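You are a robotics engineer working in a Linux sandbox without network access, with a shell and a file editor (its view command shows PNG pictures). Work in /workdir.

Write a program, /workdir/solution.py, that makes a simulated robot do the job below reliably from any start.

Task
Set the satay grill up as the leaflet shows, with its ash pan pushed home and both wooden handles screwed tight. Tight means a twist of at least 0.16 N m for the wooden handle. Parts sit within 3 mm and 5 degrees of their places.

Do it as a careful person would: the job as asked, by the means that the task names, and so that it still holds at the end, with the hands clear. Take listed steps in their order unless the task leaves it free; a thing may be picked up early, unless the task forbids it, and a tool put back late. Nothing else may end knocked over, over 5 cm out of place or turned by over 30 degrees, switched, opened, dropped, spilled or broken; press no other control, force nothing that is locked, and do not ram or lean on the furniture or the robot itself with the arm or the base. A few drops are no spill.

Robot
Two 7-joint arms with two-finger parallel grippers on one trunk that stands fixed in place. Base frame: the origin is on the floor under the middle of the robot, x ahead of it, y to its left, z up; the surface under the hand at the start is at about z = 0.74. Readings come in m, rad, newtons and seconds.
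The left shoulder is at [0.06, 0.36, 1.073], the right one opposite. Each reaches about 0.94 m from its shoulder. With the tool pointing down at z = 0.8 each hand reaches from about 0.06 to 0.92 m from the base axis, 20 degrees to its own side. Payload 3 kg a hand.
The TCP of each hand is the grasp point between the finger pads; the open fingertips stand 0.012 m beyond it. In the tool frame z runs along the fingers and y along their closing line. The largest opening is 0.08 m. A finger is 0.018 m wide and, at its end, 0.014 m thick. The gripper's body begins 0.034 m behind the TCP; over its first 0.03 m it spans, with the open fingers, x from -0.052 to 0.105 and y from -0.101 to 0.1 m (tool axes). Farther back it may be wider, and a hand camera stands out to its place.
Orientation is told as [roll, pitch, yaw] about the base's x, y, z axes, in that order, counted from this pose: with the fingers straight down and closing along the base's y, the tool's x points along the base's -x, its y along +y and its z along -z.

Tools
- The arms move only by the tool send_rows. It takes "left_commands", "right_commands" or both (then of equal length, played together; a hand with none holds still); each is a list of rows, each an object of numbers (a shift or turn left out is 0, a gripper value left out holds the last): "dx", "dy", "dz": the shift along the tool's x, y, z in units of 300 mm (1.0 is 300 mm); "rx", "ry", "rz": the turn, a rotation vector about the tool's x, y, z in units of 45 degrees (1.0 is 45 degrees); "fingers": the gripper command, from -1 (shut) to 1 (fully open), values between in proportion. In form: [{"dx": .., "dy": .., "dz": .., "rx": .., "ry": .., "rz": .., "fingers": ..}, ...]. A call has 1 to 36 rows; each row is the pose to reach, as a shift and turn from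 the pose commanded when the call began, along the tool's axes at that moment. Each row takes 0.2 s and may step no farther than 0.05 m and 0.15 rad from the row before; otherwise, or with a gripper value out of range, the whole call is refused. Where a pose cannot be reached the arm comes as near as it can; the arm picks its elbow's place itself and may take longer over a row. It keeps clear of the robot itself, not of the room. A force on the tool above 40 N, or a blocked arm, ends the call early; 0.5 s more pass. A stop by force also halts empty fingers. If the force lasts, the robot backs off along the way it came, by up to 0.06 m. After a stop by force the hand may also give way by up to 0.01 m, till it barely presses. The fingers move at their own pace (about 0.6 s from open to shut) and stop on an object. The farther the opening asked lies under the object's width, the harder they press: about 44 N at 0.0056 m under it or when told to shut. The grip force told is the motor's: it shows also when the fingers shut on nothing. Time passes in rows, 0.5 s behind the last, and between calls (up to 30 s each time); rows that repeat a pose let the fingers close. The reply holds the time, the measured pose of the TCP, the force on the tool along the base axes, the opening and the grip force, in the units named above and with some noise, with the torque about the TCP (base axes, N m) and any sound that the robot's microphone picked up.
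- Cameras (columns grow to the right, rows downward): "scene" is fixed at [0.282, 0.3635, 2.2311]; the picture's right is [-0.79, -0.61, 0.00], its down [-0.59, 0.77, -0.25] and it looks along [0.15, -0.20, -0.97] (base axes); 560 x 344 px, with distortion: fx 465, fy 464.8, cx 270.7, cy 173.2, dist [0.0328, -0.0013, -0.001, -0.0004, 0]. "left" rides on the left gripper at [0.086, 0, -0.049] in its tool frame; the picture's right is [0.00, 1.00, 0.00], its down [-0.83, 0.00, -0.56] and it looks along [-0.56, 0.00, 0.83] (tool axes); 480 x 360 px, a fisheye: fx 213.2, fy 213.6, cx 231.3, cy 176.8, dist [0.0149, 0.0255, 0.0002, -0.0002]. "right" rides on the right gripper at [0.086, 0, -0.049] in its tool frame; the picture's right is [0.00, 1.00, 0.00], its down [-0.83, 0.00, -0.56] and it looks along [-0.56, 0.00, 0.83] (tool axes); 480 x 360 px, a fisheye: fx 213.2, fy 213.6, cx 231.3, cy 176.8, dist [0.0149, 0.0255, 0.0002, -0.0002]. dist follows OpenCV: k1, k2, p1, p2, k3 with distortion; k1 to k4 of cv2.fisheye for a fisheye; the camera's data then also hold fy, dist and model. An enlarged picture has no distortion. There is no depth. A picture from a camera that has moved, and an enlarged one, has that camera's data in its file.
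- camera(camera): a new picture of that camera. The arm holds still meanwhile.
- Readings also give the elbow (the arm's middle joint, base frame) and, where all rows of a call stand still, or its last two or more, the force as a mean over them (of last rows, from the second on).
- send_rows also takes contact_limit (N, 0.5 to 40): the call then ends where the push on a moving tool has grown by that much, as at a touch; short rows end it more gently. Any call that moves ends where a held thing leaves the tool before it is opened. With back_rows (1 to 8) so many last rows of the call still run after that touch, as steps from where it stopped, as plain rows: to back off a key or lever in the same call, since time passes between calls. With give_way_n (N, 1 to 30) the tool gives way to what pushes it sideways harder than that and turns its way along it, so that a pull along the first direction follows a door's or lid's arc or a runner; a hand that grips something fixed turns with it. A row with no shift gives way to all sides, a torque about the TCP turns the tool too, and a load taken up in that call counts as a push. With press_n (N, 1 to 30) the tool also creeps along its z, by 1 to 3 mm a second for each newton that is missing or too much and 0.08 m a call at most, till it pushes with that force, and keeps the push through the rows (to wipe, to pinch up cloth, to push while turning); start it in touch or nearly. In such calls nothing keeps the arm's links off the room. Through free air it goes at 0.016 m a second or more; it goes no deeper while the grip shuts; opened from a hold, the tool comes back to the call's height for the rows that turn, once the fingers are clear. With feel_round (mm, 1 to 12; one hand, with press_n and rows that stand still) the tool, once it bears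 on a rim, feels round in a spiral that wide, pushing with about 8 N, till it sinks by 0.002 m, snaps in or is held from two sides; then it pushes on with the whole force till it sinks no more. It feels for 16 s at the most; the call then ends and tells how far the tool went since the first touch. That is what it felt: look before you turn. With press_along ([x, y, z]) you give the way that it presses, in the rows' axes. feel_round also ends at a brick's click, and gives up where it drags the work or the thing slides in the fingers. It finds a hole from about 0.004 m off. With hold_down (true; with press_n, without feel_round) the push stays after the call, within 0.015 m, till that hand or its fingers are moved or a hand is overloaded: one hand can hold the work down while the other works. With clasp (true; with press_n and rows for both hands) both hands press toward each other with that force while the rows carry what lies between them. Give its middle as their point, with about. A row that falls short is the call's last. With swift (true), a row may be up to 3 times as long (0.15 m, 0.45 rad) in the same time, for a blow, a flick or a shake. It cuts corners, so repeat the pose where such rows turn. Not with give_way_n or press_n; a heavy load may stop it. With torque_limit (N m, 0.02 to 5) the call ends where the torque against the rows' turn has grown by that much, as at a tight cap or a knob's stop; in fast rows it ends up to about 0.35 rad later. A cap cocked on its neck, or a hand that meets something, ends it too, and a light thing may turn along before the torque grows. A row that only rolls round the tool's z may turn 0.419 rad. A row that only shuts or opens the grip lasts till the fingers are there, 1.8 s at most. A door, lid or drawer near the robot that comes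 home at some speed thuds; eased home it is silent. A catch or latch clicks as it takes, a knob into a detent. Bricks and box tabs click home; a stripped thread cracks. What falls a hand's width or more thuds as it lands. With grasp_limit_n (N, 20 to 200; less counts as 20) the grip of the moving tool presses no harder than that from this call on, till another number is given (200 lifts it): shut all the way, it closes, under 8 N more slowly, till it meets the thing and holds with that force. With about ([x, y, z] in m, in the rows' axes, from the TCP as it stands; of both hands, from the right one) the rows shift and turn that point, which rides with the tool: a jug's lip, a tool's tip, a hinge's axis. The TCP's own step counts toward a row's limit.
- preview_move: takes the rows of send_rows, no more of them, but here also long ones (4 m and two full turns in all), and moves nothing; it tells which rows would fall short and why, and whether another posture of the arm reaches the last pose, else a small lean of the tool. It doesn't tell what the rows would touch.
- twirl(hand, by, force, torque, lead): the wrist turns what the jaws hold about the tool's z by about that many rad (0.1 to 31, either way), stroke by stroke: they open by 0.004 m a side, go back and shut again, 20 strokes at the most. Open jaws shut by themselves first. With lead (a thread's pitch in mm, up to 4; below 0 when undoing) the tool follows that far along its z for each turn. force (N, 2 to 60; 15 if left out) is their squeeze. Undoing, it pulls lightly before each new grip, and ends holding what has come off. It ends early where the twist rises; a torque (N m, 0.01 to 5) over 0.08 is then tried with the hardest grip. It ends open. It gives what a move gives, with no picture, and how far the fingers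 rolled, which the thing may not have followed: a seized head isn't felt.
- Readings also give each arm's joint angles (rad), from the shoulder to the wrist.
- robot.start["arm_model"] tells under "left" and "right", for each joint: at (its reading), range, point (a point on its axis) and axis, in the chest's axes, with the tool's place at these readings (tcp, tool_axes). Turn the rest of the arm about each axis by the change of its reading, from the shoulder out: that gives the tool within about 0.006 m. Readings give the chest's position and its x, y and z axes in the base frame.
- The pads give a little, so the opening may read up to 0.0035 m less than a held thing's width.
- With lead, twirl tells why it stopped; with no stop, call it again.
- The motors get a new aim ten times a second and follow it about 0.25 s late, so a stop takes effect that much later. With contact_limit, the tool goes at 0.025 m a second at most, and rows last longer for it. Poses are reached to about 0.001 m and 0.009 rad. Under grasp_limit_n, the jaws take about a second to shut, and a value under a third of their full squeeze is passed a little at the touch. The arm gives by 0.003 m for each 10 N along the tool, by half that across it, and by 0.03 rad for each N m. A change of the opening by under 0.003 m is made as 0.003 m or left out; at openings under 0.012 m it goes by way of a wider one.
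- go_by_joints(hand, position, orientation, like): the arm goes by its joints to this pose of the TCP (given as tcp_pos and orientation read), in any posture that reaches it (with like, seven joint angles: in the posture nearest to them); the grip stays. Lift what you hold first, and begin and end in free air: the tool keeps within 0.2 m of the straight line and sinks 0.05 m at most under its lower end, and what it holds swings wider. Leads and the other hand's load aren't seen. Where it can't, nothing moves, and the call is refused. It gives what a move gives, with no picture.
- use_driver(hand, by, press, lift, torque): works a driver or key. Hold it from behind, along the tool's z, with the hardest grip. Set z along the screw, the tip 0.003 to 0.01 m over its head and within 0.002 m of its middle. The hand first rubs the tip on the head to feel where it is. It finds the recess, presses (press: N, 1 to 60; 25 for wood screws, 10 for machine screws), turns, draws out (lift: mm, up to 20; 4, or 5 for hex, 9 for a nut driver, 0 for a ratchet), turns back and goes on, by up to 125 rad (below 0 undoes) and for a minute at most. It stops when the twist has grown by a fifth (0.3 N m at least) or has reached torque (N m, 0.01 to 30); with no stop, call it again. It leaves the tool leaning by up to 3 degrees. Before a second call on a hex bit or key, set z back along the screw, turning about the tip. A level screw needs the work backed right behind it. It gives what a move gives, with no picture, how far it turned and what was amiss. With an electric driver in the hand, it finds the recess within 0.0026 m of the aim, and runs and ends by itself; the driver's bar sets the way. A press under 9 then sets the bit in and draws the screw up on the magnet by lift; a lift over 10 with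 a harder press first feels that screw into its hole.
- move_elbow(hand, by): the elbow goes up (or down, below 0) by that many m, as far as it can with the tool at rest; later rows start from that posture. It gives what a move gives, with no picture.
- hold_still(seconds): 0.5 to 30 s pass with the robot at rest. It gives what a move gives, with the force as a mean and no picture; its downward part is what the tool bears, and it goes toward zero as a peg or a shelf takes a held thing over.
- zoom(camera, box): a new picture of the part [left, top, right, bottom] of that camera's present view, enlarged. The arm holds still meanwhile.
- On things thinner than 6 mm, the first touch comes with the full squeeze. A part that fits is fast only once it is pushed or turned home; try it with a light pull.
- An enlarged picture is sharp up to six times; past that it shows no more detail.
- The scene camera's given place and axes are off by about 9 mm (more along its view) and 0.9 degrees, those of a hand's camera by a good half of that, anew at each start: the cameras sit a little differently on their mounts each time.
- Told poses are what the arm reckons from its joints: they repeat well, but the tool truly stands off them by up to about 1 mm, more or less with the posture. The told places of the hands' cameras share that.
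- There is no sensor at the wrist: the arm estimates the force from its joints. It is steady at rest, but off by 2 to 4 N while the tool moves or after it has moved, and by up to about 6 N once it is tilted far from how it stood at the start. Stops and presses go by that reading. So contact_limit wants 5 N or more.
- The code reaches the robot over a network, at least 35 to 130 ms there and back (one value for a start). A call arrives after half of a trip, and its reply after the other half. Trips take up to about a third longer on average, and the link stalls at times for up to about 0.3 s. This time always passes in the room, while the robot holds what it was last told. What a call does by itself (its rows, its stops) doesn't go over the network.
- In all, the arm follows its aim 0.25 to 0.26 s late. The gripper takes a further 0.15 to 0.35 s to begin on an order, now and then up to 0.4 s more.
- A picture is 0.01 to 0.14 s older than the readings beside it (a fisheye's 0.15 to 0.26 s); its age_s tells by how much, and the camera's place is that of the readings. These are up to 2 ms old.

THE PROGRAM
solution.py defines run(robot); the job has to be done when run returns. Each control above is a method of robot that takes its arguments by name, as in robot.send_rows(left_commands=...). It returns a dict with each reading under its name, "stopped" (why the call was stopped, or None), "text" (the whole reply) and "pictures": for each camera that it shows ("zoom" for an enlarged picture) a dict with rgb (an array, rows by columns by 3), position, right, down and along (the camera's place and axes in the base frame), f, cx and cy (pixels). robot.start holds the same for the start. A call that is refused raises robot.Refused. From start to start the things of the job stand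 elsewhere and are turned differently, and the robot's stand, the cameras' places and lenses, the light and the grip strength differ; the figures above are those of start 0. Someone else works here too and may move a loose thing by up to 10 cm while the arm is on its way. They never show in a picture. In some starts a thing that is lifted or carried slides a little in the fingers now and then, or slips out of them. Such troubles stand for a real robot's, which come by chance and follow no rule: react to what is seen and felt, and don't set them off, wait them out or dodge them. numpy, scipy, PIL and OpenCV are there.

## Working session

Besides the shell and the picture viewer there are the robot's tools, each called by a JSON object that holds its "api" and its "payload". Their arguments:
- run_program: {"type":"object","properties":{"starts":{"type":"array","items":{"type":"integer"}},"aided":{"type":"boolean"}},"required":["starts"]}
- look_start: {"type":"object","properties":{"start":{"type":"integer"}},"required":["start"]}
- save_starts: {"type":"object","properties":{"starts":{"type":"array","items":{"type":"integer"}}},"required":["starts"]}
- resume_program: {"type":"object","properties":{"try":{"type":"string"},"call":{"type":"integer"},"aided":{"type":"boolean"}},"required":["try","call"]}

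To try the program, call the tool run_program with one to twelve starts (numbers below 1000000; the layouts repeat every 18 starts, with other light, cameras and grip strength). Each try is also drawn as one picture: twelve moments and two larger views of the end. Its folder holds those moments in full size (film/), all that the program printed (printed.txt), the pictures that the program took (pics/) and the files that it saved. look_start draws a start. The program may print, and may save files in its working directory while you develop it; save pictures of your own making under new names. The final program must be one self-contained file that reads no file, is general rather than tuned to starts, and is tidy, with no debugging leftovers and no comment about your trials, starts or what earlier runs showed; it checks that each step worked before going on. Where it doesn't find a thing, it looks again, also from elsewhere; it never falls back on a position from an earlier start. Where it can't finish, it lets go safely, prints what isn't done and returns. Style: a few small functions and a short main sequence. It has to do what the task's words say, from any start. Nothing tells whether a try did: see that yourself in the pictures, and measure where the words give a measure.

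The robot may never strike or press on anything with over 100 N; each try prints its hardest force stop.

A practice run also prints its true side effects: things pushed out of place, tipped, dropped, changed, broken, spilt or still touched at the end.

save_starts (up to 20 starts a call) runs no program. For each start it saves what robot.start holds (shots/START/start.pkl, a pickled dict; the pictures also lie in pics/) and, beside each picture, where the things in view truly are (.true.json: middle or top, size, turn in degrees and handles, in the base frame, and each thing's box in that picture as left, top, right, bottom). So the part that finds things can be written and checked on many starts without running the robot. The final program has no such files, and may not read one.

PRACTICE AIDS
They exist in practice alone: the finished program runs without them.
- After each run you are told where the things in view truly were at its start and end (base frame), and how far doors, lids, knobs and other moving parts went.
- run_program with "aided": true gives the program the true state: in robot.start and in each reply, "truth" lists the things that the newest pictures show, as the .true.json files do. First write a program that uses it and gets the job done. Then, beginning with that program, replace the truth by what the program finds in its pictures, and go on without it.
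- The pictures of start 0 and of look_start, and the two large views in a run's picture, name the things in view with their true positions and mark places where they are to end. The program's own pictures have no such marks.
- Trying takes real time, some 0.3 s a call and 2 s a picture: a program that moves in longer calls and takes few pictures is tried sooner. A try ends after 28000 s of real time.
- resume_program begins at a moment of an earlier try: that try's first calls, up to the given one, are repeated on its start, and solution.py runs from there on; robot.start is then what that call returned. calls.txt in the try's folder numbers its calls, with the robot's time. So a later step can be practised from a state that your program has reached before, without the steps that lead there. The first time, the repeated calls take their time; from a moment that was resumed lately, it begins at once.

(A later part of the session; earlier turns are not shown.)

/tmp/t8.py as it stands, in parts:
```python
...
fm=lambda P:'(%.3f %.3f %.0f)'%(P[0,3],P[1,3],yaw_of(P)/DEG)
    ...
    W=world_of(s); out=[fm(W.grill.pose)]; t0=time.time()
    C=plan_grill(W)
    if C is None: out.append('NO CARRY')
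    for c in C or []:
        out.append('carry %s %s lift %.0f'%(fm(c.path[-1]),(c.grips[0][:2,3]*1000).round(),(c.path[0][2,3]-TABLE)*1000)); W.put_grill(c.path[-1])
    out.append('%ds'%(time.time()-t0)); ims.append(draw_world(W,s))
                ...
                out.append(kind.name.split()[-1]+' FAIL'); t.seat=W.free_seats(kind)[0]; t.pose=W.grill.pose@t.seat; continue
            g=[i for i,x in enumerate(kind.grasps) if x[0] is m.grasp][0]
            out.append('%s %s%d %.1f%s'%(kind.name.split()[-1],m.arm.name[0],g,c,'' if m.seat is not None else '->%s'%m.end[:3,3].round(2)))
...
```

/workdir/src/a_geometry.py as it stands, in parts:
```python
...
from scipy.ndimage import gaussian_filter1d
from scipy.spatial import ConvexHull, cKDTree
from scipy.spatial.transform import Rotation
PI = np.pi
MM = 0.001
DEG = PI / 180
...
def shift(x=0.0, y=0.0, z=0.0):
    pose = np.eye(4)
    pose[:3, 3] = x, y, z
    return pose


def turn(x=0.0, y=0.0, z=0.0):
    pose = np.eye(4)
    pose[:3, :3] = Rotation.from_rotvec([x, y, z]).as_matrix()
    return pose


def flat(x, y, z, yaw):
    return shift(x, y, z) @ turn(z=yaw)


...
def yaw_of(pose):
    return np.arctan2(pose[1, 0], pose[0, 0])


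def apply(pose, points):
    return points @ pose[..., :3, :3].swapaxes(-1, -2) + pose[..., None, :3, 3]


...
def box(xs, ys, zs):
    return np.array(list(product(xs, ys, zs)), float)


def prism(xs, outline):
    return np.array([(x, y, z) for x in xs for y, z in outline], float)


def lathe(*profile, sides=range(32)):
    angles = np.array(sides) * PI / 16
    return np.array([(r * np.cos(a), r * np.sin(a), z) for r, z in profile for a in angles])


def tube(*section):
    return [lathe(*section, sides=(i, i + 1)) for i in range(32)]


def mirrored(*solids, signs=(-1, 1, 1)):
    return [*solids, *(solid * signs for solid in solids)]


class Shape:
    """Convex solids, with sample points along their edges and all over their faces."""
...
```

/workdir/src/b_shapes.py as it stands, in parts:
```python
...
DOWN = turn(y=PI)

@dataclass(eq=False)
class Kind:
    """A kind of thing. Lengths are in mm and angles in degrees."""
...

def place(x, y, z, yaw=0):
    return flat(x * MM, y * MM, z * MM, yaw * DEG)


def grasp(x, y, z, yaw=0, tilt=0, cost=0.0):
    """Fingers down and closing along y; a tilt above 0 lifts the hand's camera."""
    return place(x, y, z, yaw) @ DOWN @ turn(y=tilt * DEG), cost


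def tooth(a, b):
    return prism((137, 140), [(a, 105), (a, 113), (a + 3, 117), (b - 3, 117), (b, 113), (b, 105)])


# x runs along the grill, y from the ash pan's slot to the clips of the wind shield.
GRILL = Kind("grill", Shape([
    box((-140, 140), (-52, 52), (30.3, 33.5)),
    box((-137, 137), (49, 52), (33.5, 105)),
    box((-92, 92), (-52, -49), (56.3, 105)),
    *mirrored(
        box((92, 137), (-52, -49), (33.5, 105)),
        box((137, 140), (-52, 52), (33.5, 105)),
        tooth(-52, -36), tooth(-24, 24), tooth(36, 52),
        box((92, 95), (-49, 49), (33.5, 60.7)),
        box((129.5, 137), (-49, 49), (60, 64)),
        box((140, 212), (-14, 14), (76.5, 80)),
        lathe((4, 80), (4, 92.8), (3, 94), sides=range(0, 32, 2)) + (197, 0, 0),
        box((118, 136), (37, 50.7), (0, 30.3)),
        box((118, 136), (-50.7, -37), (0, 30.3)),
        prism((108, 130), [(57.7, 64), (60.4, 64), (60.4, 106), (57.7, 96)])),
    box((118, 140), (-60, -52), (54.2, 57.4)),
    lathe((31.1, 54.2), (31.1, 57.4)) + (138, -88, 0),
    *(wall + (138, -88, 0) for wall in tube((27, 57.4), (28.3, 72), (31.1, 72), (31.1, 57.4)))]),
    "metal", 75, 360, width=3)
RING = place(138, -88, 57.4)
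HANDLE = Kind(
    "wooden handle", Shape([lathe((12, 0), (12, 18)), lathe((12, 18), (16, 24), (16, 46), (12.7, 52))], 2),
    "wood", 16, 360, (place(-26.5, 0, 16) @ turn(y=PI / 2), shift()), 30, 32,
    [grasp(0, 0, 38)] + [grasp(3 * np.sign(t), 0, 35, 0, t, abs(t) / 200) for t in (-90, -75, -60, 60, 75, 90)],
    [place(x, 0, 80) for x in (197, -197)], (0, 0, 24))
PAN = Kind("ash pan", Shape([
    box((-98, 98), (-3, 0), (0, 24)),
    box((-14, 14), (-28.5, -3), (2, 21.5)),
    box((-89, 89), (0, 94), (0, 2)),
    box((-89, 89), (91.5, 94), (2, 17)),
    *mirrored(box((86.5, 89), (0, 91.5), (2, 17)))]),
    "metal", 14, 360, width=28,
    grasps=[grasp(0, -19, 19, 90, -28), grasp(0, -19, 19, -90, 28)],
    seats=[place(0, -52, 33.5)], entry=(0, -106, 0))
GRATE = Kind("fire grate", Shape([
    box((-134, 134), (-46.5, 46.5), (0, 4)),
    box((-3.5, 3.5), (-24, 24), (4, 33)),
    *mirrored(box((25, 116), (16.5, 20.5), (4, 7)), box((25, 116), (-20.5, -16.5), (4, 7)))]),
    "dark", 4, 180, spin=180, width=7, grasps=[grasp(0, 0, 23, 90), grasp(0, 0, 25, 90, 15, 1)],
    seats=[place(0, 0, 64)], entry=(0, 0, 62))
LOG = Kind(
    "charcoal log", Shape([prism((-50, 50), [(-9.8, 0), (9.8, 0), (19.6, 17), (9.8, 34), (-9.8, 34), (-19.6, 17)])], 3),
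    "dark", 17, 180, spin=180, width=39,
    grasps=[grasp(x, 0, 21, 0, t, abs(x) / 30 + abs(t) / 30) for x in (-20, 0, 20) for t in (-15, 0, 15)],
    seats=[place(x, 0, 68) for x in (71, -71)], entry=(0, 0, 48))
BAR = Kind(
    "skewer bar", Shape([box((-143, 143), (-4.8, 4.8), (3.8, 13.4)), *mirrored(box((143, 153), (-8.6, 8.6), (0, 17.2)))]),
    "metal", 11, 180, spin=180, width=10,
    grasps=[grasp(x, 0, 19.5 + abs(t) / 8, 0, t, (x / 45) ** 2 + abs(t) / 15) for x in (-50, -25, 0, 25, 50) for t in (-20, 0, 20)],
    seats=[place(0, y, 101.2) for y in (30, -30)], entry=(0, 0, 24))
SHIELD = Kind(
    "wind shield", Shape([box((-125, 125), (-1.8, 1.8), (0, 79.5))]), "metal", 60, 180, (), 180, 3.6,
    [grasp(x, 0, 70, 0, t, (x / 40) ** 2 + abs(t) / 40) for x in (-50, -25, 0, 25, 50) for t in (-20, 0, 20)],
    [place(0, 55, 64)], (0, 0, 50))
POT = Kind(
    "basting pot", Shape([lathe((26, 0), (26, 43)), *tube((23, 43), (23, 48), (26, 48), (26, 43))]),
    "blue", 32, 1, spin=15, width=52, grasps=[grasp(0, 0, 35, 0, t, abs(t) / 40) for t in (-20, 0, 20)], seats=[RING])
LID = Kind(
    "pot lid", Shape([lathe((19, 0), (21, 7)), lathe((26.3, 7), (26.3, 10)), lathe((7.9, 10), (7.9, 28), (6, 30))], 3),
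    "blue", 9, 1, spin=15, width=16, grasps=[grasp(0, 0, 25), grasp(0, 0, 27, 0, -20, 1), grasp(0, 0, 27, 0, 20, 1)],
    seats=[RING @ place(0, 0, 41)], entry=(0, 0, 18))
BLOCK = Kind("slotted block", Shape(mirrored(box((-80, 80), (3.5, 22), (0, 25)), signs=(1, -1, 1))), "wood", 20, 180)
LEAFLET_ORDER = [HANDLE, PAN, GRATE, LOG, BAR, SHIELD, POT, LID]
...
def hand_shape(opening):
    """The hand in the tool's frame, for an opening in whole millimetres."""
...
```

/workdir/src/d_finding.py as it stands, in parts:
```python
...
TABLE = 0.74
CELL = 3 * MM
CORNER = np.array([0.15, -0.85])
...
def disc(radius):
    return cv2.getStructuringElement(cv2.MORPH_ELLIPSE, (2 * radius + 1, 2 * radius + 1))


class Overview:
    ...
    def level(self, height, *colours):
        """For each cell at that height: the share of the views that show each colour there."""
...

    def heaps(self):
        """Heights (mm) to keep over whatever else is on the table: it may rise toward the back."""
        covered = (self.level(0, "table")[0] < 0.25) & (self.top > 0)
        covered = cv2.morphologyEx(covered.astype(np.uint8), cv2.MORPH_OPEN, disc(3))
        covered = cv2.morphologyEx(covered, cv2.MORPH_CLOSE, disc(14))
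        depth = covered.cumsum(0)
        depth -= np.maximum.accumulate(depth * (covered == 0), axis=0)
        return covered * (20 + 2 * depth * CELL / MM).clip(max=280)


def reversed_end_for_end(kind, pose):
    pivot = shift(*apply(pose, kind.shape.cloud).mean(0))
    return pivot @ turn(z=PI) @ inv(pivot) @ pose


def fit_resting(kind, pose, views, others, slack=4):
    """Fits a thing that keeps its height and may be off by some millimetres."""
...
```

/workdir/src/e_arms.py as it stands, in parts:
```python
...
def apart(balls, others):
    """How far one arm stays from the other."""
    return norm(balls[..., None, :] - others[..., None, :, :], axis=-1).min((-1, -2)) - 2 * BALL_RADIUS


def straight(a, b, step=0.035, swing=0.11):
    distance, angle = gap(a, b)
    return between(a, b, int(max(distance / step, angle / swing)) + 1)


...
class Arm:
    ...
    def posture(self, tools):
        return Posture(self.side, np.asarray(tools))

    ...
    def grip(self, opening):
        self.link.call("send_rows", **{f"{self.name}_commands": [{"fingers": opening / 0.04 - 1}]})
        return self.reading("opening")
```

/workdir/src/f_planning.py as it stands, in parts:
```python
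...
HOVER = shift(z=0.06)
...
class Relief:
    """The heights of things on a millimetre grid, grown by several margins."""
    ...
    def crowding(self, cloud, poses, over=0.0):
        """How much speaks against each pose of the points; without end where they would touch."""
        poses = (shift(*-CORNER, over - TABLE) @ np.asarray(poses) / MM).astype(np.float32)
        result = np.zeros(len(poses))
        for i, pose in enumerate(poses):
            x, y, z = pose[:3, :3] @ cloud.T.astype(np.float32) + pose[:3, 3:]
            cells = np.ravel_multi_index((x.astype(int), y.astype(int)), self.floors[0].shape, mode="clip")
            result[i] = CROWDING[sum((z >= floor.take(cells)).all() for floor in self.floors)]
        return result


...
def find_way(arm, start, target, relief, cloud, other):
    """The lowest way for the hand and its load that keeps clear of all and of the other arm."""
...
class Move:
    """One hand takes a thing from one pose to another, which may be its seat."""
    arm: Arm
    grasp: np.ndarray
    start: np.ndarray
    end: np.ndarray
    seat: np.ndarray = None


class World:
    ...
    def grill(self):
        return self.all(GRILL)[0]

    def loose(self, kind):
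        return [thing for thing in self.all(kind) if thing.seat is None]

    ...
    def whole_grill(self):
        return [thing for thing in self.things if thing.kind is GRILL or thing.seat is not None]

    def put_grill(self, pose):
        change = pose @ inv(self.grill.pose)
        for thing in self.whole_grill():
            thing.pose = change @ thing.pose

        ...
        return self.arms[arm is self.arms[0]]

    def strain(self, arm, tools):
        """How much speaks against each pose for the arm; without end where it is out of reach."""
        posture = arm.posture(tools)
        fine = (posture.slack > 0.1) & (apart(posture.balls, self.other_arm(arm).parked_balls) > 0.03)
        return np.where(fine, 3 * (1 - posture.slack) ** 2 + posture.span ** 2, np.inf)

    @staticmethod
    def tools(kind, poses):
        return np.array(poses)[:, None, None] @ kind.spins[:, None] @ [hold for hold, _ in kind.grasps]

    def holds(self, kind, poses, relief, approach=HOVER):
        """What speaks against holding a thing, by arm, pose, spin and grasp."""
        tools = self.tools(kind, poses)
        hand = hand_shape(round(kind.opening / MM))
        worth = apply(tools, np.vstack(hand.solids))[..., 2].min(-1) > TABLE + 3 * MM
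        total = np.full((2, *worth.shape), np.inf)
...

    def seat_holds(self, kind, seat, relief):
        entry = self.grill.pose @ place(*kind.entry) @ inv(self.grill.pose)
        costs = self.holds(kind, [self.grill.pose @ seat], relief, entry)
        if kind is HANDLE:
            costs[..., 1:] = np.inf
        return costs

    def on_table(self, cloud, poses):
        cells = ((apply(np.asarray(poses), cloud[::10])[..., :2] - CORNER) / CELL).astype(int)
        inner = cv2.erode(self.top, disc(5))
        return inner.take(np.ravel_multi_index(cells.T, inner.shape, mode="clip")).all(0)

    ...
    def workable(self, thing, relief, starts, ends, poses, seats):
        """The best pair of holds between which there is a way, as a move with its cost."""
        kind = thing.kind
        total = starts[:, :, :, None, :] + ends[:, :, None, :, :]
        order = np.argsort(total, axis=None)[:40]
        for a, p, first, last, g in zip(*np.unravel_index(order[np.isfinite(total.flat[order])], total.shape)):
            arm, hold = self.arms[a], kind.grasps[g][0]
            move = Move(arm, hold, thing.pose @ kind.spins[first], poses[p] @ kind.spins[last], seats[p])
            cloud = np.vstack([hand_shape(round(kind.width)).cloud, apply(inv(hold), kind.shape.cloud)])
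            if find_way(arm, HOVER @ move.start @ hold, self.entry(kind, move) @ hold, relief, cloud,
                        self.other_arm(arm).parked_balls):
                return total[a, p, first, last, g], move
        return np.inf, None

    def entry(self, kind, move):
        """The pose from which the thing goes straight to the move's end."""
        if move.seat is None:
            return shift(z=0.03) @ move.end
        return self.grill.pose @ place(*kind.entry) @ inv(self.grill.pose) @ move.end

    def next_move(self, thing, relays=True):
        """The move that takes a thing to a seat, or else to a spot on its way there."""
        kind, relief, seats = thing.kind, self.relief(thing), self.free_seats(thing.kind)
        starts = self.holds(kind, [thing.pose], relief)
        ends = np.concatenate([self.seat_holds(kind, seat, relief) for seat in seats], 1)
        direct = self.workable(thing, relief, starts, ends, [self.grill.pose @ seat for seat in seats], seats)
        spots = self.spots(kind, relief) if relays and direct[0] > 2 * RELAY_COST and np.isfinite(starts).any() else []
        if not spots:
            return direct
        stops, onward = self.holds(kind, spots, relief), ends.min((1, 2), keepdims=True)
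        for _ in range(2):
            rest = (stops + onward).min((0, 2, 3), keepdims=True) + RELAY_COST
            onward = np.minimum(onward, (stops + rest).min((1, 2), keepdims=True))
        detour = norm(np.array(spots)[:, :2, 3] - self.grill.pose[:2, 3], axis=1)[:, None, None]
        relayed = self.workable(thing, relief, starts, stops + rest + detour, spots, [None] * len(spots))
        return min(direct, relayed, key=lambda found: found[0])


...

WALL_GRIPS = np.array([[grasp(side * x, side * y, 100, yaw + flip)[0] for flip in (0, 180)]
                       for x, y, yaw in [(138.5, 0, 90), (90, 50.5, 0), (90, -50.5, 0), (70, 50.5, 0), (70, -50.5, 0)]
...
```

```bash
cd /workdir && python - <<'E'
p='src/d_finding.py'; s=open(p).read()
a=s.index('    def heaps(self):'); b=s.index('def reversed_end_for_end')
s=s[:a]+'''    def heaps(self):
        """Heights (mm) to keep over the other things on the table. They may rise toward the back;
        the widest one, the leaflet, does so steeply."""
        table = self.level(0, "table")[0]
        doubtful, covered = (cv2.morphologyEx(self.top * (table < limit), cv2.MORPH_OPEN, disc(3)) for limit in (0.55, 0.25))
        labels = cv2.connectedComponents(doubtful)[1] * covered
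        outlines = [cv2.convexHull(cv2.findNonZero(np.uint8(labels == label))) for label in np.unique(labels)[1:]]
        heights = np.zeros(table.shape)
        for rank, outline in enumerate(sorted(outlines, key=lambda outline: -np.ptp(outline[..., 0]))):
            inside = cv2.fillConvexPoly(0 * covered, outline, 1)
            depth = inside.cumsum(0) * CELL / MM
            heights = np.maximum(heights, inside * (25 + 0.4 * depth if rank else 12 + 2 * depth))
        return heights.clip(max=280)


'''+s[b:]
open(p,'w').write(s)

p='src/b_shapes.py'; s=open(p).read()
a=s.index('@dataclass(eq=False)\nclass Kind'); b=s.index('def tooth')
s=s[:a]+'''def place(x, y, z, yaw=0):
    return flat(x * MM, y * MM, z * MM, yaw * DEG)


class Grasp:
    """The tool's pose in a thing's frame, in mm and degrees: fingers down and closing along y,
    then turned by the yaw and tilted so that the hand's camera rises. The thing is that wide
    between the fingers. With a lean they come askew, and the thing rights itself in their grip."""

    def __init__(self, x, y, z, width, yaw=0, tilt=0, lean=0, cost=0.0):
        self.pose = place(x, y, z, yaw) @ DOWN @ turn(y=tilt * DEG)
        self.taking = self.pose @ turn(x=lean * DEG)
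        self.width, self.opening, self.cost = width, max(round(width) + 9, 14), cost


@dataclass(eq=False)
class Kind:
    """A kind of thing. Lengths are in mm and angles in degrees."""
    name: str
    shape: Shape
    colour: str                 # the stuff that it shows from all sides
    height: float               # ... at this height over the table
    period: int                 # after how much of a turn on the table it looks the same
    rests: tuple = (shift(),)   # how it may rest on the table
    spin: int = 360             # after how much of a turn about its own z it can be held the same
    grasps: tuple = ()
    seats: tuple = ()           # its places in the grill's frame
    entry: tuple = (0, 0, 25)   # from where it goes straight into its place

    @property
    def spins(self):
        return np.array([turn(z=angle * DEG) for angle in range(0, 360, self.spin)])


'''+s[b:]
s=s.replace('"metal", 75, 360, width=3)','"metal", 75, 360)')
a=s.index('RING = place'); b=s.index('BLOCK = Kind')
s=s[:a]+'''RING = place(138, -88, 57.4)
HANDLE = Kind(
    "wooden handle", Shape([lathe((12, 0), (12, 18)), lathe((12, 18), (16, 24), (16, 46), (12.7, 52))], 2),
    "wood", 16, 360, rests=(place(-26.5, 0, 16) @ turn(y=PI / 2), shift()), spin=30,
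    grasps=[Grasp(0, 0, 38, 32)] + [Grasp(3 * side, 0, 35, 32, 0, side * tilt, cost=tilt / 200)
                                    for side in (-1, 1) for tilt in (60, 75, 90, 105, 120)],
    seats=[place(x, 0, 80) for x in (197, -197)], entry=(0, 0, 24))
PAN = Kind(
    "ash pan", Shape([box((-98, 98), (-3, 0), (0, 24)), box((-14, 14), (-28.5, -3), (2, 21.5)),
                      box((-89, 89), (0, 94), (0, 2)), box((-89, 89), (91.5, 94), (2, 17)),
                      *mirrored(box((86.5, 89), (0, 91.5), (2, 17)))]),
    "metal", 14, 360, grasps=[Grasp(0, -19, 19, 28, 90, -28), Grasp(0, -19, 19, 28, -90, 28)],
    seats=[place(0, -52, 33.5)], entry=(0, -106, 0))
GRATE = Kind(
    "fire grate", Shape([box((-134, 134), (-46.5, 46.5), (0, 4)), box((-3.5, 3.5), (-24, 24), (4, 33)),
                         *mirrored(box((25, 116), (16.5, 20.5), (4, 7)), box((25, 116), (-20.5, -16.5), (4, 7)))]),
    "dark", 4, 180, spin=180, grasps=[Grasp(0, 0, 23, 7, 90), Grasp(0, 0, 25, 7, 90, 15, cost=1)],
    seats=[place(0, 0, 64)], entry=(0, 0, 62))
LOG = Kind(
    "charcoal log", Shape([prism((-50, 50), [(-9.8, 0), (9.8, 0), (19.6, 17), (9.8, 34), (-9.8, 34), (-19.6, 17)])], 3),
    "dark", 17, 180, spin=180,
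    grasps=[Grasp(x, 0, 21, 39, 0, tilt, cost=(abs(x) + abs(tilt)) / 30) for x in (-20, 0, 20) for tilt in (-15, 0, 15)],
    seats=[place(x, 0, 68) for x in (71, -71)], entry=(0, 0, 48))
BAR = Kind(
    "skewer bar", Shape([box((-143, 143), (-4.8, 4.8), (3.8, 13.4)), *mirrored(box((143, 153), (-8.6, 8.6), (0, 17.2)))]),
    "metal", 11, 180, spin=180,
    grasps=[Grasp(x, 0, 19.5 + abs(tilt) / 8, 10, 0, tilt, lean, (x / 45) ** 2 + (abs(tilt) + 2 * abs(lean)) / 12)
            for x in (-50, -25, 0, 25, 50) for tilt in (-20, 0, 20) for lean in (-10, 0, 10)],
    seats=[place(0, y, 101.2) for y in (30, -30)], entry=(0, 0, 24))
SHIELD = Kind(
    "wind shield", Shape([box((-125, 125), (-1.8, 1.8), (0, 79.5))]), "metal", 60, 180, rests=(), spin=180,
    grasps=[Grasp(x, 0, 70, 3.6, 0, tilt, cost=(x / 40) ** 2 + abs(tilt) / 40)
            for x in (-50, -25, 0, 25, 50) for tilt in (-20, 0, 20)],
    seats=[place(0, 55, 64)], entry=(0, 0, 50))
POT = Kind(
    "basting pot", Shape([lathe((26, 0), (26, 43)), *tube((23, 43), (23, 48), (26, 48), (26, 43))]), "blue", 32, 1, spin=15,
    grasps=[Grasp(0, 0, 35, 52, 0, tilt, cost=abs(tilt) / 40) for tilt in (-20, 0, 20)], seats=[RING])
LID = Kind(
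    "pot lid", Shape([lathe((19, 0), (21, 7)), lathe((26.3, 7), (26.3, 10)), lathe((7.9, 10), (7.9, 28), (6, 30))], 3),
    "blue", 9, 1, spin=15, grasps=[Grasp(0, 0, 25 + abs(tilt) / 8, 16, 0, tilt, cost=abs(tilt) / 20) for tilt in (-20, 0, 20)],
    seats=[RING @ place(0, 0, 41)], entry=(0, 0, 18))
'''+s[b:]
open(p,'w').write(s)

p='src/f_planning.py'; s=open(p).read()
a=s.index('    @staticmethod\n    def tools'); b=s.index('    def seat_holds')
s=s[:a]+'''    def holds(self, kind, poses, relief, approach=HOVER, taking=False):
        """What speaks against holding a thing, by arm, pose, spin and grasp."""
        total = np.full((2, len(poses), len(kind.spins), len(kind.grasps)), np.inf)
        for grasp, costs in zip(kind.grasps, np.moveaxis(total, -1, 0)):
            hand, tools = hand_shape(grasp.opening), np.array(poses)[:, None] @ kind.spins @ (grasp.taking if taking else grasp.pose)
            worth = apply(tools, np.vstack(hand.solids))[..., 2].min(-1) > TABLE + 3 * MM
            for arm, cost in zip(self.arms, costs):
                cost[worth] = np.maximum(self.strain(arm, tools[worth]), self.strain(arm, approach @ tools[worth]))
            worth = np.isfinite(costs).any(0)
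            costs[:, worth] += grasp.cost + relief.crowding(hand.cloud, tools[worth])
        return total

'''+s[b:]
s=s.replace('''            arm, hold = self.arms[a], kind.grasps[g][0]
            move = Move(arm, hold, thing.pose @ kind.spins[first], poses[p] @ kind.spins[last], seats[p])
            cloud = np.vstack([hand_shape(round(kind.width)).cloud, apply(inv(hold), kind.shape.cloud)])
            if find_way(arm, HOVER @ move.start @ hold, self.entry(kind, move) @ hold, relief, cloud,''','''            arm, grasp = self.arms[a], kind.grasps[g]
            move = Move(arm, grasp, thing.pose @ kind.spins[first], poses[p] @ kind.spins[last], seats[p])
            cloud = np.vstack([hand_shape(round(grasp.width)).cloud, apply(inv(grasp.pose), kind.shape.cloud)])
            if find_way(arm, HOVER @ move.start @ grasp.taking, self.entry(kind, move) @ grasp.pose, relief, cloud,''')
s=s.replace("    grasp: np.ndarray\n","    grasp: Grasp\n").replace("starts = self.holds(kind, [thing.pose], relief)","starts = self.holds(kind, [thing.pose], relief, taking=True)")
s=s[:s.index('WALL_GRIPS =')]+'''# Grips come in sets for opposite walls; either hand may take either set of a pair.
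WALL_GRIPS = np.array([
    [Grasp(side * x, side * y, 100 + abs(tilt) / 10, 3, yaw, tilt).pose for yaw in yaws for tilt in (0, -30, 30)]
    for x, y, yaws in [(138.5, 0, (90, -90))] + [(x, y, (0, 180)) for x in (70, 90) for y in (-50.5, 50.5)]
    for side in (1, -1)])
TILT_COSTS = np.array([0, 1, 1, 0, 1, 1])
WORK_POINTS = [[(-197, 0), (-25, 55), (71, 0), (138, -88)], [(197, 0), (25, 30), (138, -88)]]
CARRY_COST = 4


@dataclass
class Carry:
    """Both hands take the grill by opposite walls and carry it through these poses."""
    grips: list
    path: np.ndarray


def two_hand_costs(world, poses, relief):
    """What speaks against holding the grill: by pose, pair of walls, left grip and right grip.
    Also gives the wrists' angles, in the same order."""
    hand, own = hand_shape(14).cloud, Relief(world.whole_grill(), 0 * world.heaps)
    fixed = own.crowding(hand, world.grill.pose @ WALL_GRIPS.reshape(-1, 4, 4)).reshape(-1, 6) + TILT_COSTS
    opposite = np.arange(len(WALL_GRIPS)) ^ 1
    postures, costs = [], []
    for arm, walls in zip(world.arms, (slice(None), opposite)):
        tools = poses[:, None, None] @ WALL_GRIPS[walls]
        postures.append(arm.posture(tools))
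        cost = np.where(postures[-1].slack > 0.15, 3 * (1 - postures[-1].slack) ** 2 + fixed[walls], np.inf)
        cost[np.isfinite(cost)] += relief.crowding(hand[::2], tools[np.isfinite(cost)])
        costs.append(cost)
    (left, right), total = postures, costs[0][..., None] + costs[1][..., None, :]
    pose, wall, a, b = fine = np.nonzero(np.isfinite(total))
    room = apart(left.balls[pose, wall, a], right.balls[pose, wall, b])
    total[fine] += np.where(room > 0.015, 30 * (0.06 - room).clip(0), np.inf)
    return total.reshape(len(poses), -1)


def plan_carry(world, start, end, relief):
    """The easiest carry between two poses, if there is one."""
    steps = np.array([start, *straight(start, end, 0.012, 0.05)])
    cloud = np.vstack([apply(inv(world.grill.pose) @ thing.pose, thing.kind.shape.cloud) for thing in world.whole_grill()])
    for lift in (0.015, 0.035, 0.06):
        path = shift(z=lift) @ steps
        if relief.crowding(cloud, path).max() <= 1:
            costs = two_hand_costs(world, np.array([start, *path[::3], end]), relief).max(0)
            wall, a, b = np.unravel_index(costs.argmin(), (len(WALL_GRIPS), 6, 6))
            return Carry([WALL_GRIPS[wall, a], WALL_GRIPS[wall ^ 1, b]], path) if costs.min() < np.inf else None
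    return None


def free_grill_poses(world, yaws, step, relief):
    poses = np.array([flat(x, y, TABLE, yaw * DEG) for x in np.arange(0.5, 0.8, step)
                      for y in np.arange(-0.1, 0.26, step) for yaw in yaws])
    cloud = GRILL.shape.cloud
    poses = poses[world.on_table(cloud[cloud[:, 2] < 0.03], poses)]
    return poses[relief.crowding(cloud, poses, 4 * MM) <= 1]


def awkwardness(world, poses):
    """For each pose of the grill: how hard it is to work on it, and to pick up what lies near."""
    total = np.zeros(len(poses))
    for arm, points in zip(world.arms, WORK_POINTS):
        tools = poses[:, None] @ np.array([Grasp(x, y, 120, 0, 90).pose for x, y in points])
        total += world.strain(arm, tools).clip(max=6).sum(1)
    alone = Relief(world.whole_grill(), 0 * world.heaps)
    into = world.grill.pose @ inv(poses)
    for rank, kind in enumerate(LEAFLET_ORDER):
        later = Relief([thing for other in LEAFLET_ORDER[rank + 1:] for thing in world.loose(other)], world.heaps)
        for thing in world.loose(kind):
            costs = world.holds(kind, [thing.pose], later, taking=True).min((0, 1))
            best = np.full(len(poses), 15.0)
            for spin, grasp in zip(*np.unravel_index(np.argsort(costs, axis=None), costs.shape)):
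                tool, hand = thing.pose @ kind.spins[spin] @ kind.grasps[grasp].taking, hand_shape(kind.grasps[grasp].opening)
                low, worse = hand.cloud[apply(tool, hand.cloud)[:, 2] < TABLE + 0.15][::2], best > costs[spin, grasp]
                best[worse] = np.minimum(best[worse], costs[spin, grasp] + alone.crowding(low, into[worse] @ tool))
            total += best + 15 * (alone.crowding(kind.shape.cloud[::3], into @ thing.pose, 4 * MM) > 1)
    return total


def plan_grill(world):
    """The carries that bring the grill to where it is easiest to work on, and what speaks against that."""
    here, relief = world.grill.pose, world.relief(*world.whole_grill())
    ends = np.array([here, *free_grill_poses(world, (-100, -90, -80), 0.015, relief)])
    poses = np.array([*ends, *free_grill_poses(world, (-15, 0, 15, 90, 165, 180, 195), 0.03, relief)])
    finish = awkwardness(world, ends) + 100 * (ends[:, 1, 0] > -0.8)
    holds = two_hand_costs(world, poses, relief)
    legs = np.array([(hold + holds).min(1) for hold in holds]) / 2 + CARRY_COST
    legs += 10 * norm(poses[:, None, :2, 3] - poses[:, :2, 3], axis=2)
    legs[poses[:, :2, 0] @ poses[:, :2, 0].T < -0.3] = np.inf
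    for _ in range(30):
        costs, before = dijkstra(np.where(np.isfinite(legs), legs, 0), indices=0, return_predecessors=True)
        stop = last = np.argmin(costs[:len(ends)] + finish)
        carries = []
        while stop and (carry := plan_carry(world, poses[before[stop]], poses[stop], relief)):
            carries.insert(0, carry)
            stop = before[stop]
        if not stop:
            return costs[last] + finish[last], carries
        legs[before[stop], stop] = np.inf
    return finish[0], []
'''
s=s.replace("poses = (shift(*-CORNER, over - TABLE) @ np.asarray(poses) / MM)","poses = (shift(*-CORNER, over - TABLE) @ np.reshape(poses, (-1, 4, 4)) / MM)")
open(p,'w').write(s)
E
sed -i 's/^from scipy.spatial import ConvexHull, cKDTree/from scipy.sparse.csgraph import dijkstra\nfrom scipy.spatial import ConvexHull/' src/a_geometry.py
python - <<'E'
p='/tmp/t8.py'; s=open(p).read()
s=s.replace("C=plan_grill(W)","cost,C=plan_grill(W); out.append('%.0f'%cost)").replace("fm(c.path[-1]),(c.grips[0][:2,3]*1000).round()","fm(c.path[-1]),[(g[:3,3]*1000).round().astype(int).tolist() for g in c.grips]").replace("W.put_grill(c.path[-1])","W.put_grill(flat(*c.path[-1][:2,3],TABLE,yaw_of(c.path[-1])))").replace("x[0] is m.grasp","x is m.grasp")
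open(p,'w').write(s)
E
export OMP_NUM_THREADS=1 OPENBLAS_NUM_THREADS=1; python /tmp/t5.py 0 1 2 3 4 5 6 7 8 > /tmp/o1 & python /tmp/t5.py 9 10 11 12 13 14 15 16 17 > /tmp/o2; wait; grep -c . /tmp/o1 /tmp/o2
```

```text
/tmp/o1:9
/tmp/o2:9
```

```bash
cd /workdir; export OMP_NUM_THREADS=1 OPENBLAS_NUM_THREADS=1; timeout 500 python /tmp/t8.py 0 1 2 3 4 5 6 7 8 > /tmp/o1 2>&1 & timeout 500 python /tmp/t8.py 9 10 11 12 13 14 15 16 17 > /tmp/o2 2>&1; wait; cat /tmp/o1 /tmp/o2
```

```text
0 (0.715 0.101 -90) | 27 | carry (0.635 0.020 -90) [[-90, 50, 100], [90, -50, 100]] lift 15 | 5s | handle r6 8.7->[ 0.5  -0.35  0.74] | handle r0 0.4 | handle r2 10.7->[ 0.55 -0.12  0.8 ] | handle l0 0.9 | pan r1 3.5 | grate l0 0.7 | log l4 3.7 | log l1 4.9 | bar r1 9.9 | bar l3 12.2 | shield l7 1.7 | pot r1 2.4 | lid r1 1.3 16
1 (0.703 0.057 -91) | 18 | carry (0.695 0.020 -80) [[-90, 50, 100], [90, -50, 100]] lift 15 | 4s | handle l7 8.8->[ 0.63 -0.13  0.8 ] | handle r0 0.9 | handle r8 12.8->[ 0.63 -0.13  0.8 ] | handle l0 1.0 | pan r1 3.5 | grate l0 1.3 | log l4 3.5 | log l4 3.7 | bar r31 4.3 | bar r4 6.1 | shield l7 1.7 | pot r1 1.5 | lid r1 1.4 12
2 (0.822 0.159 -96) | 32 | 4s | handle r1 10.1->[0.72 0.03 0.8 ] | handle l0 2.6 | handle FAIL | pan l0 3.7 | grate l0 2.9 | log l4 5.7 | log FAIL | bar r22 9.7->[0.5  0.05 0.74] | bar l22 3.7 | bar FAIL | shield FAIL | pot l1 1.7 | lid r1 1.8 19
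3 (0.732 0.015 -89) | 17 | carry (0.695 0.035 -100) [[-138, 0, 100], [138, 0, 100]] lift 15 | 5s | handle r8 8.3->[ 0.58 -0.09  0.8 ] | handle r0 0.9 | handle r8 9.1->[ 0.58 -0.09  0.8 ] | handle l0 1.0 | pan r1 3.5 | grate l0 0.6 | log l4 3.5 | log l4 3.6 | bar r22 3.6 | bar r22 3.9 | shield l7 1.8 | pot r1 1.4 | lid r1 1.4 12
4 (0.776 0.129 -87) | 21 | 5s | handle l6 8.3->[0.5  0.5  0.74] | handle l0 0.5 | handle r7 9.9->[ 0.69 -0.01  0.8 ] | handle r0 2.2 | pan r0 3.7 | grate l0 0.8 | log l4 3.5 | log l4 4.7 | bar l13 5.5 | bar l10 7.8 | shield l6 6.3 | pot r1 1.6 | lid r1 1.6 12
5 (0.820 0.041 -97) | 37 | 4s | handle r7 8.6->[ 0.72 -0.09  0.8 ] | handle r0 1.1 | handle FAIL | pan l0 3.8 | grate l1 3.8 | log FAIL | log FAIL | bar r10 9.2 | bar FAIL | shield FAIL | pot r1 1.6 | lid r1 1.7 14
6 (0.710 0.046 -95) | 8 | 5s | handle r6 6.9->[ 0.45 -0.35  0.74] | handle r0 0.4 | handle r8 8.7->[ 0.61 -0.08  0.8 ] | handle l0 1.0 | pan l1 3.5 | grate l0 0.6 | log l4 3.8 | log l4 3.5 | bar r22 3.7 | bar l13 5.7 | shield l7 2.1 | pot r1 1.5 | lid r1 1.4 12
7 (0.716 0.123 89) | 34 | carry (0.620 0.110 180) [[90, -50, 100], [-90, 50, 100]] lift 60 | carry (0.695 0.095 -100) [[-90, -50, 100], [90, 50, 100]] lift 35 | 4s | handle r8 8.6->[ 0.58 -0.03  0.8 ] | handle r0 0.9 | handle r6 8.3->[ 0.58 -0.03  0.8 ] | handle l0 1.0 | pan r1 3.6 | grate l0 0.7 | log l4 3.5 | log l4 4.6 | bar r4 6.1 | bar l13 7.5 | shield l7 1.7 | pot l1 1.6 | lid r1 1.5 11
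8 (0.701 0.167 87) | 39 | carry (0.710 0.050 165) [[70, -50, 103], [-70, 50, 100]] lift 35 | carry (0.725 0.155 -100) [[-70, -50, 100], [70, 50, 103]] lift 60 | 4s | handle r7 8.4->[0.61 0.03 0.8 ] | handle l0 1.0 | handle r7 8.7->[0.61 0.03 0.8 ] | handle r0 1.0 | pan r1 3.7 | grate l0 0.6 | log l4 3.5 | log l4 3.6 | bar l13 5.4 | bar r22 9.5->[0.45 0.1  0.74] | bar l22 3.6 | shield l7 1.8 | pot l0 2.5 | lid r1 1.5 14
9 (0.662 0.060 -98) | 8 | 6s | handle r7 8.2->[ 0.56 -0.06  0.8 ] | handle r0 0.8 | handle r6 10.2->[ 0.4  -0.3   0.74] | handle l0 0.7 | pan r1 3.4 | grate l0 0.7 | log l4 3.8 | log l4 3.5 | bar r22 3.6 | bar r22 3.9 | shield l7 1.5 | pot r1 1.3 | lid r1 1.4 15
10 (0.820 0.039 83) | 64 | carry (0.740 0.020 90) [[138, 0, 103], [-138, 0, 103]] lift 15 | carry (0.680 -0.040 180) [[90, -50, 100], [-90, 50, 100]] lift 35 | carry (0.770 0.050 -100) [[-70, -50, 100], [70, 50, 103]] lift 35 | 2s | handle r6 7.6->[ 0.6  -0.45  0.74] | handle r0 0.6 | handle r4 15.6->[ 0.59 -0.43  0.76] | handle r6 8.5->[ 0.66 -0.07  0.8 ] | handle l0 1.2 | pan l0 3.5 | grate l0 1.4 | log l4 4.0 | log l1 7.5 | bar r13 5.7 | bar r1 13.0 | shield FAIL | pot r1 1.6 | lid r1 1.6 9
11 (0.760 0.108 86) | 40 | carry (0.650 0.050 0) [[138, 0, 103], [-138, 0, 100]] lift 35 | carry (0.755 0.125 -90) [[-90, 50, 100], [90, -50, 100]] lift 35 | 3s | handle r6 8.2->[ 0.55 -0.3   0.74] | handle r0 0.6 | handle r10 16.8->[ 0.56 -0.33  0.76] | handle r6 7.2->[ 0.55 -0.05  0.74] | handle l0 0.7 | pan l1 3.6 | grate l0 0.7 | log l4 3.8 | log l4 3.7 | bar r10 10.9 | bar l4 9.7 | shield l4 3.5 | pot r1 1.6 | lid r1 1.6 12
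12 (0.706 0.174 -91) | 12 | 5s | handle r6 7.1->[ 0.45 -0.35  0.74] | handle r0 0.5 | handle l6 7.6->[ 0.55 -0.2   0.74] | handle l0 0.8 | pan r1 3.7 | grate l0 0.6 | log l4 3.4 | log l4 3.5 | bar l22 3.7 | bar r13 10.5->[0.5  0.15 0.74] | bar l22 3.5 | shield l7 1.6 | pot l1 1.5 | lid r1 1.6 14
13 (0.740 0.110 -96) | 12 | 4s | handle r6 7.2->[ 0.5  -0.4   0.74] | handle r0 0.5 | handle l6 7.4->[0.5  0.5  0.74] | handle l0 0.5 | pan r1 3.7 | grate l0 0.7 | log l4 3.5 | log l4 3.6 | bar l13 4.5 | bar r22 9.5->[0.45 0.05 0.74] | bar l22 3.6 | shield l7 2.7 | pot r1 1.5 | lid r1 1.5 14
14 (0.707 0.027 -92) | 6 | 5s | handle r6 6.8->[ 0.45 -0.4   0.74] | handle r0 0.4 | handle r2 10.2->[ 0.61 -0.11  0.8 ] | handle l0 1.0 | pan r1 3.5 | grate l0 0.6 | log l4 3.5 | log l4 3.6 | bar r22 3.6 | bar r13 4.3 | shield l4 2.7 | pot r1 1.4 | lid r1 1.4 13
15 (0.744 0.101 -88) | 12 | 4s | handle r6 7.4->[ 0.55 -0.25  0.74] | handle r0 0.6 | handle l6 8.1->[0.5  0.5  0.74] | handle l0 0.5 | pan l1 3.6 | grate l0 0.6 | log l4 4.5 | log l4 3.6 | bar l22 4.3 | bar r22 9.5->[0.45 0.1  0.74] | bar l22 3.6 | shield l4 3.0 | pot r1 1.5 | lid r1 1.5 14
16 (0.666 0.051 -90) | 20 | carry (0.605 0.035 -90) [[-90, 50, 100], [90, -50, 100]] lift 15 | 5s | handle r8 8.5->[ 0.52 -0.1   0.8 ] | handle r0 0.7 | handle r2 12.8->[ 0.48 -0.15  0.76] | handle l6 6.8->[0.45 0.45 0.74] | handle l0 0.3 | pan l0 3.3 | grate l0 1.0 | log l4 3.4 | log l0 11.6->[0.45 0.2  0.74] | log l4 3.5 | bar r4 6.2 | bar r3 10.3 | shield l7 1.6 | pot r1 1.4 | lid r1 1.3 18
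17 (0.615 0.200 -90) | 19 | carry (0.545 0.170 -90) [[-90, 50, 100], [90, -50, 100]] lift 15 | 4s | handle r8 8.2->[0.46 0.03 0.8 ] | handle l0 0.6 | handle l8 9.4->[0.46 0.03 0.8 ] | handle l0 0.8 | pan r1 3.5 | grate l0 0.4 | log l7 7.6 | log l1 5.0 | bar r22 3.4 | bar l4 9.1 | shield l7 1.4 | pot r1 1.6 | lid r1 1.4 13
```

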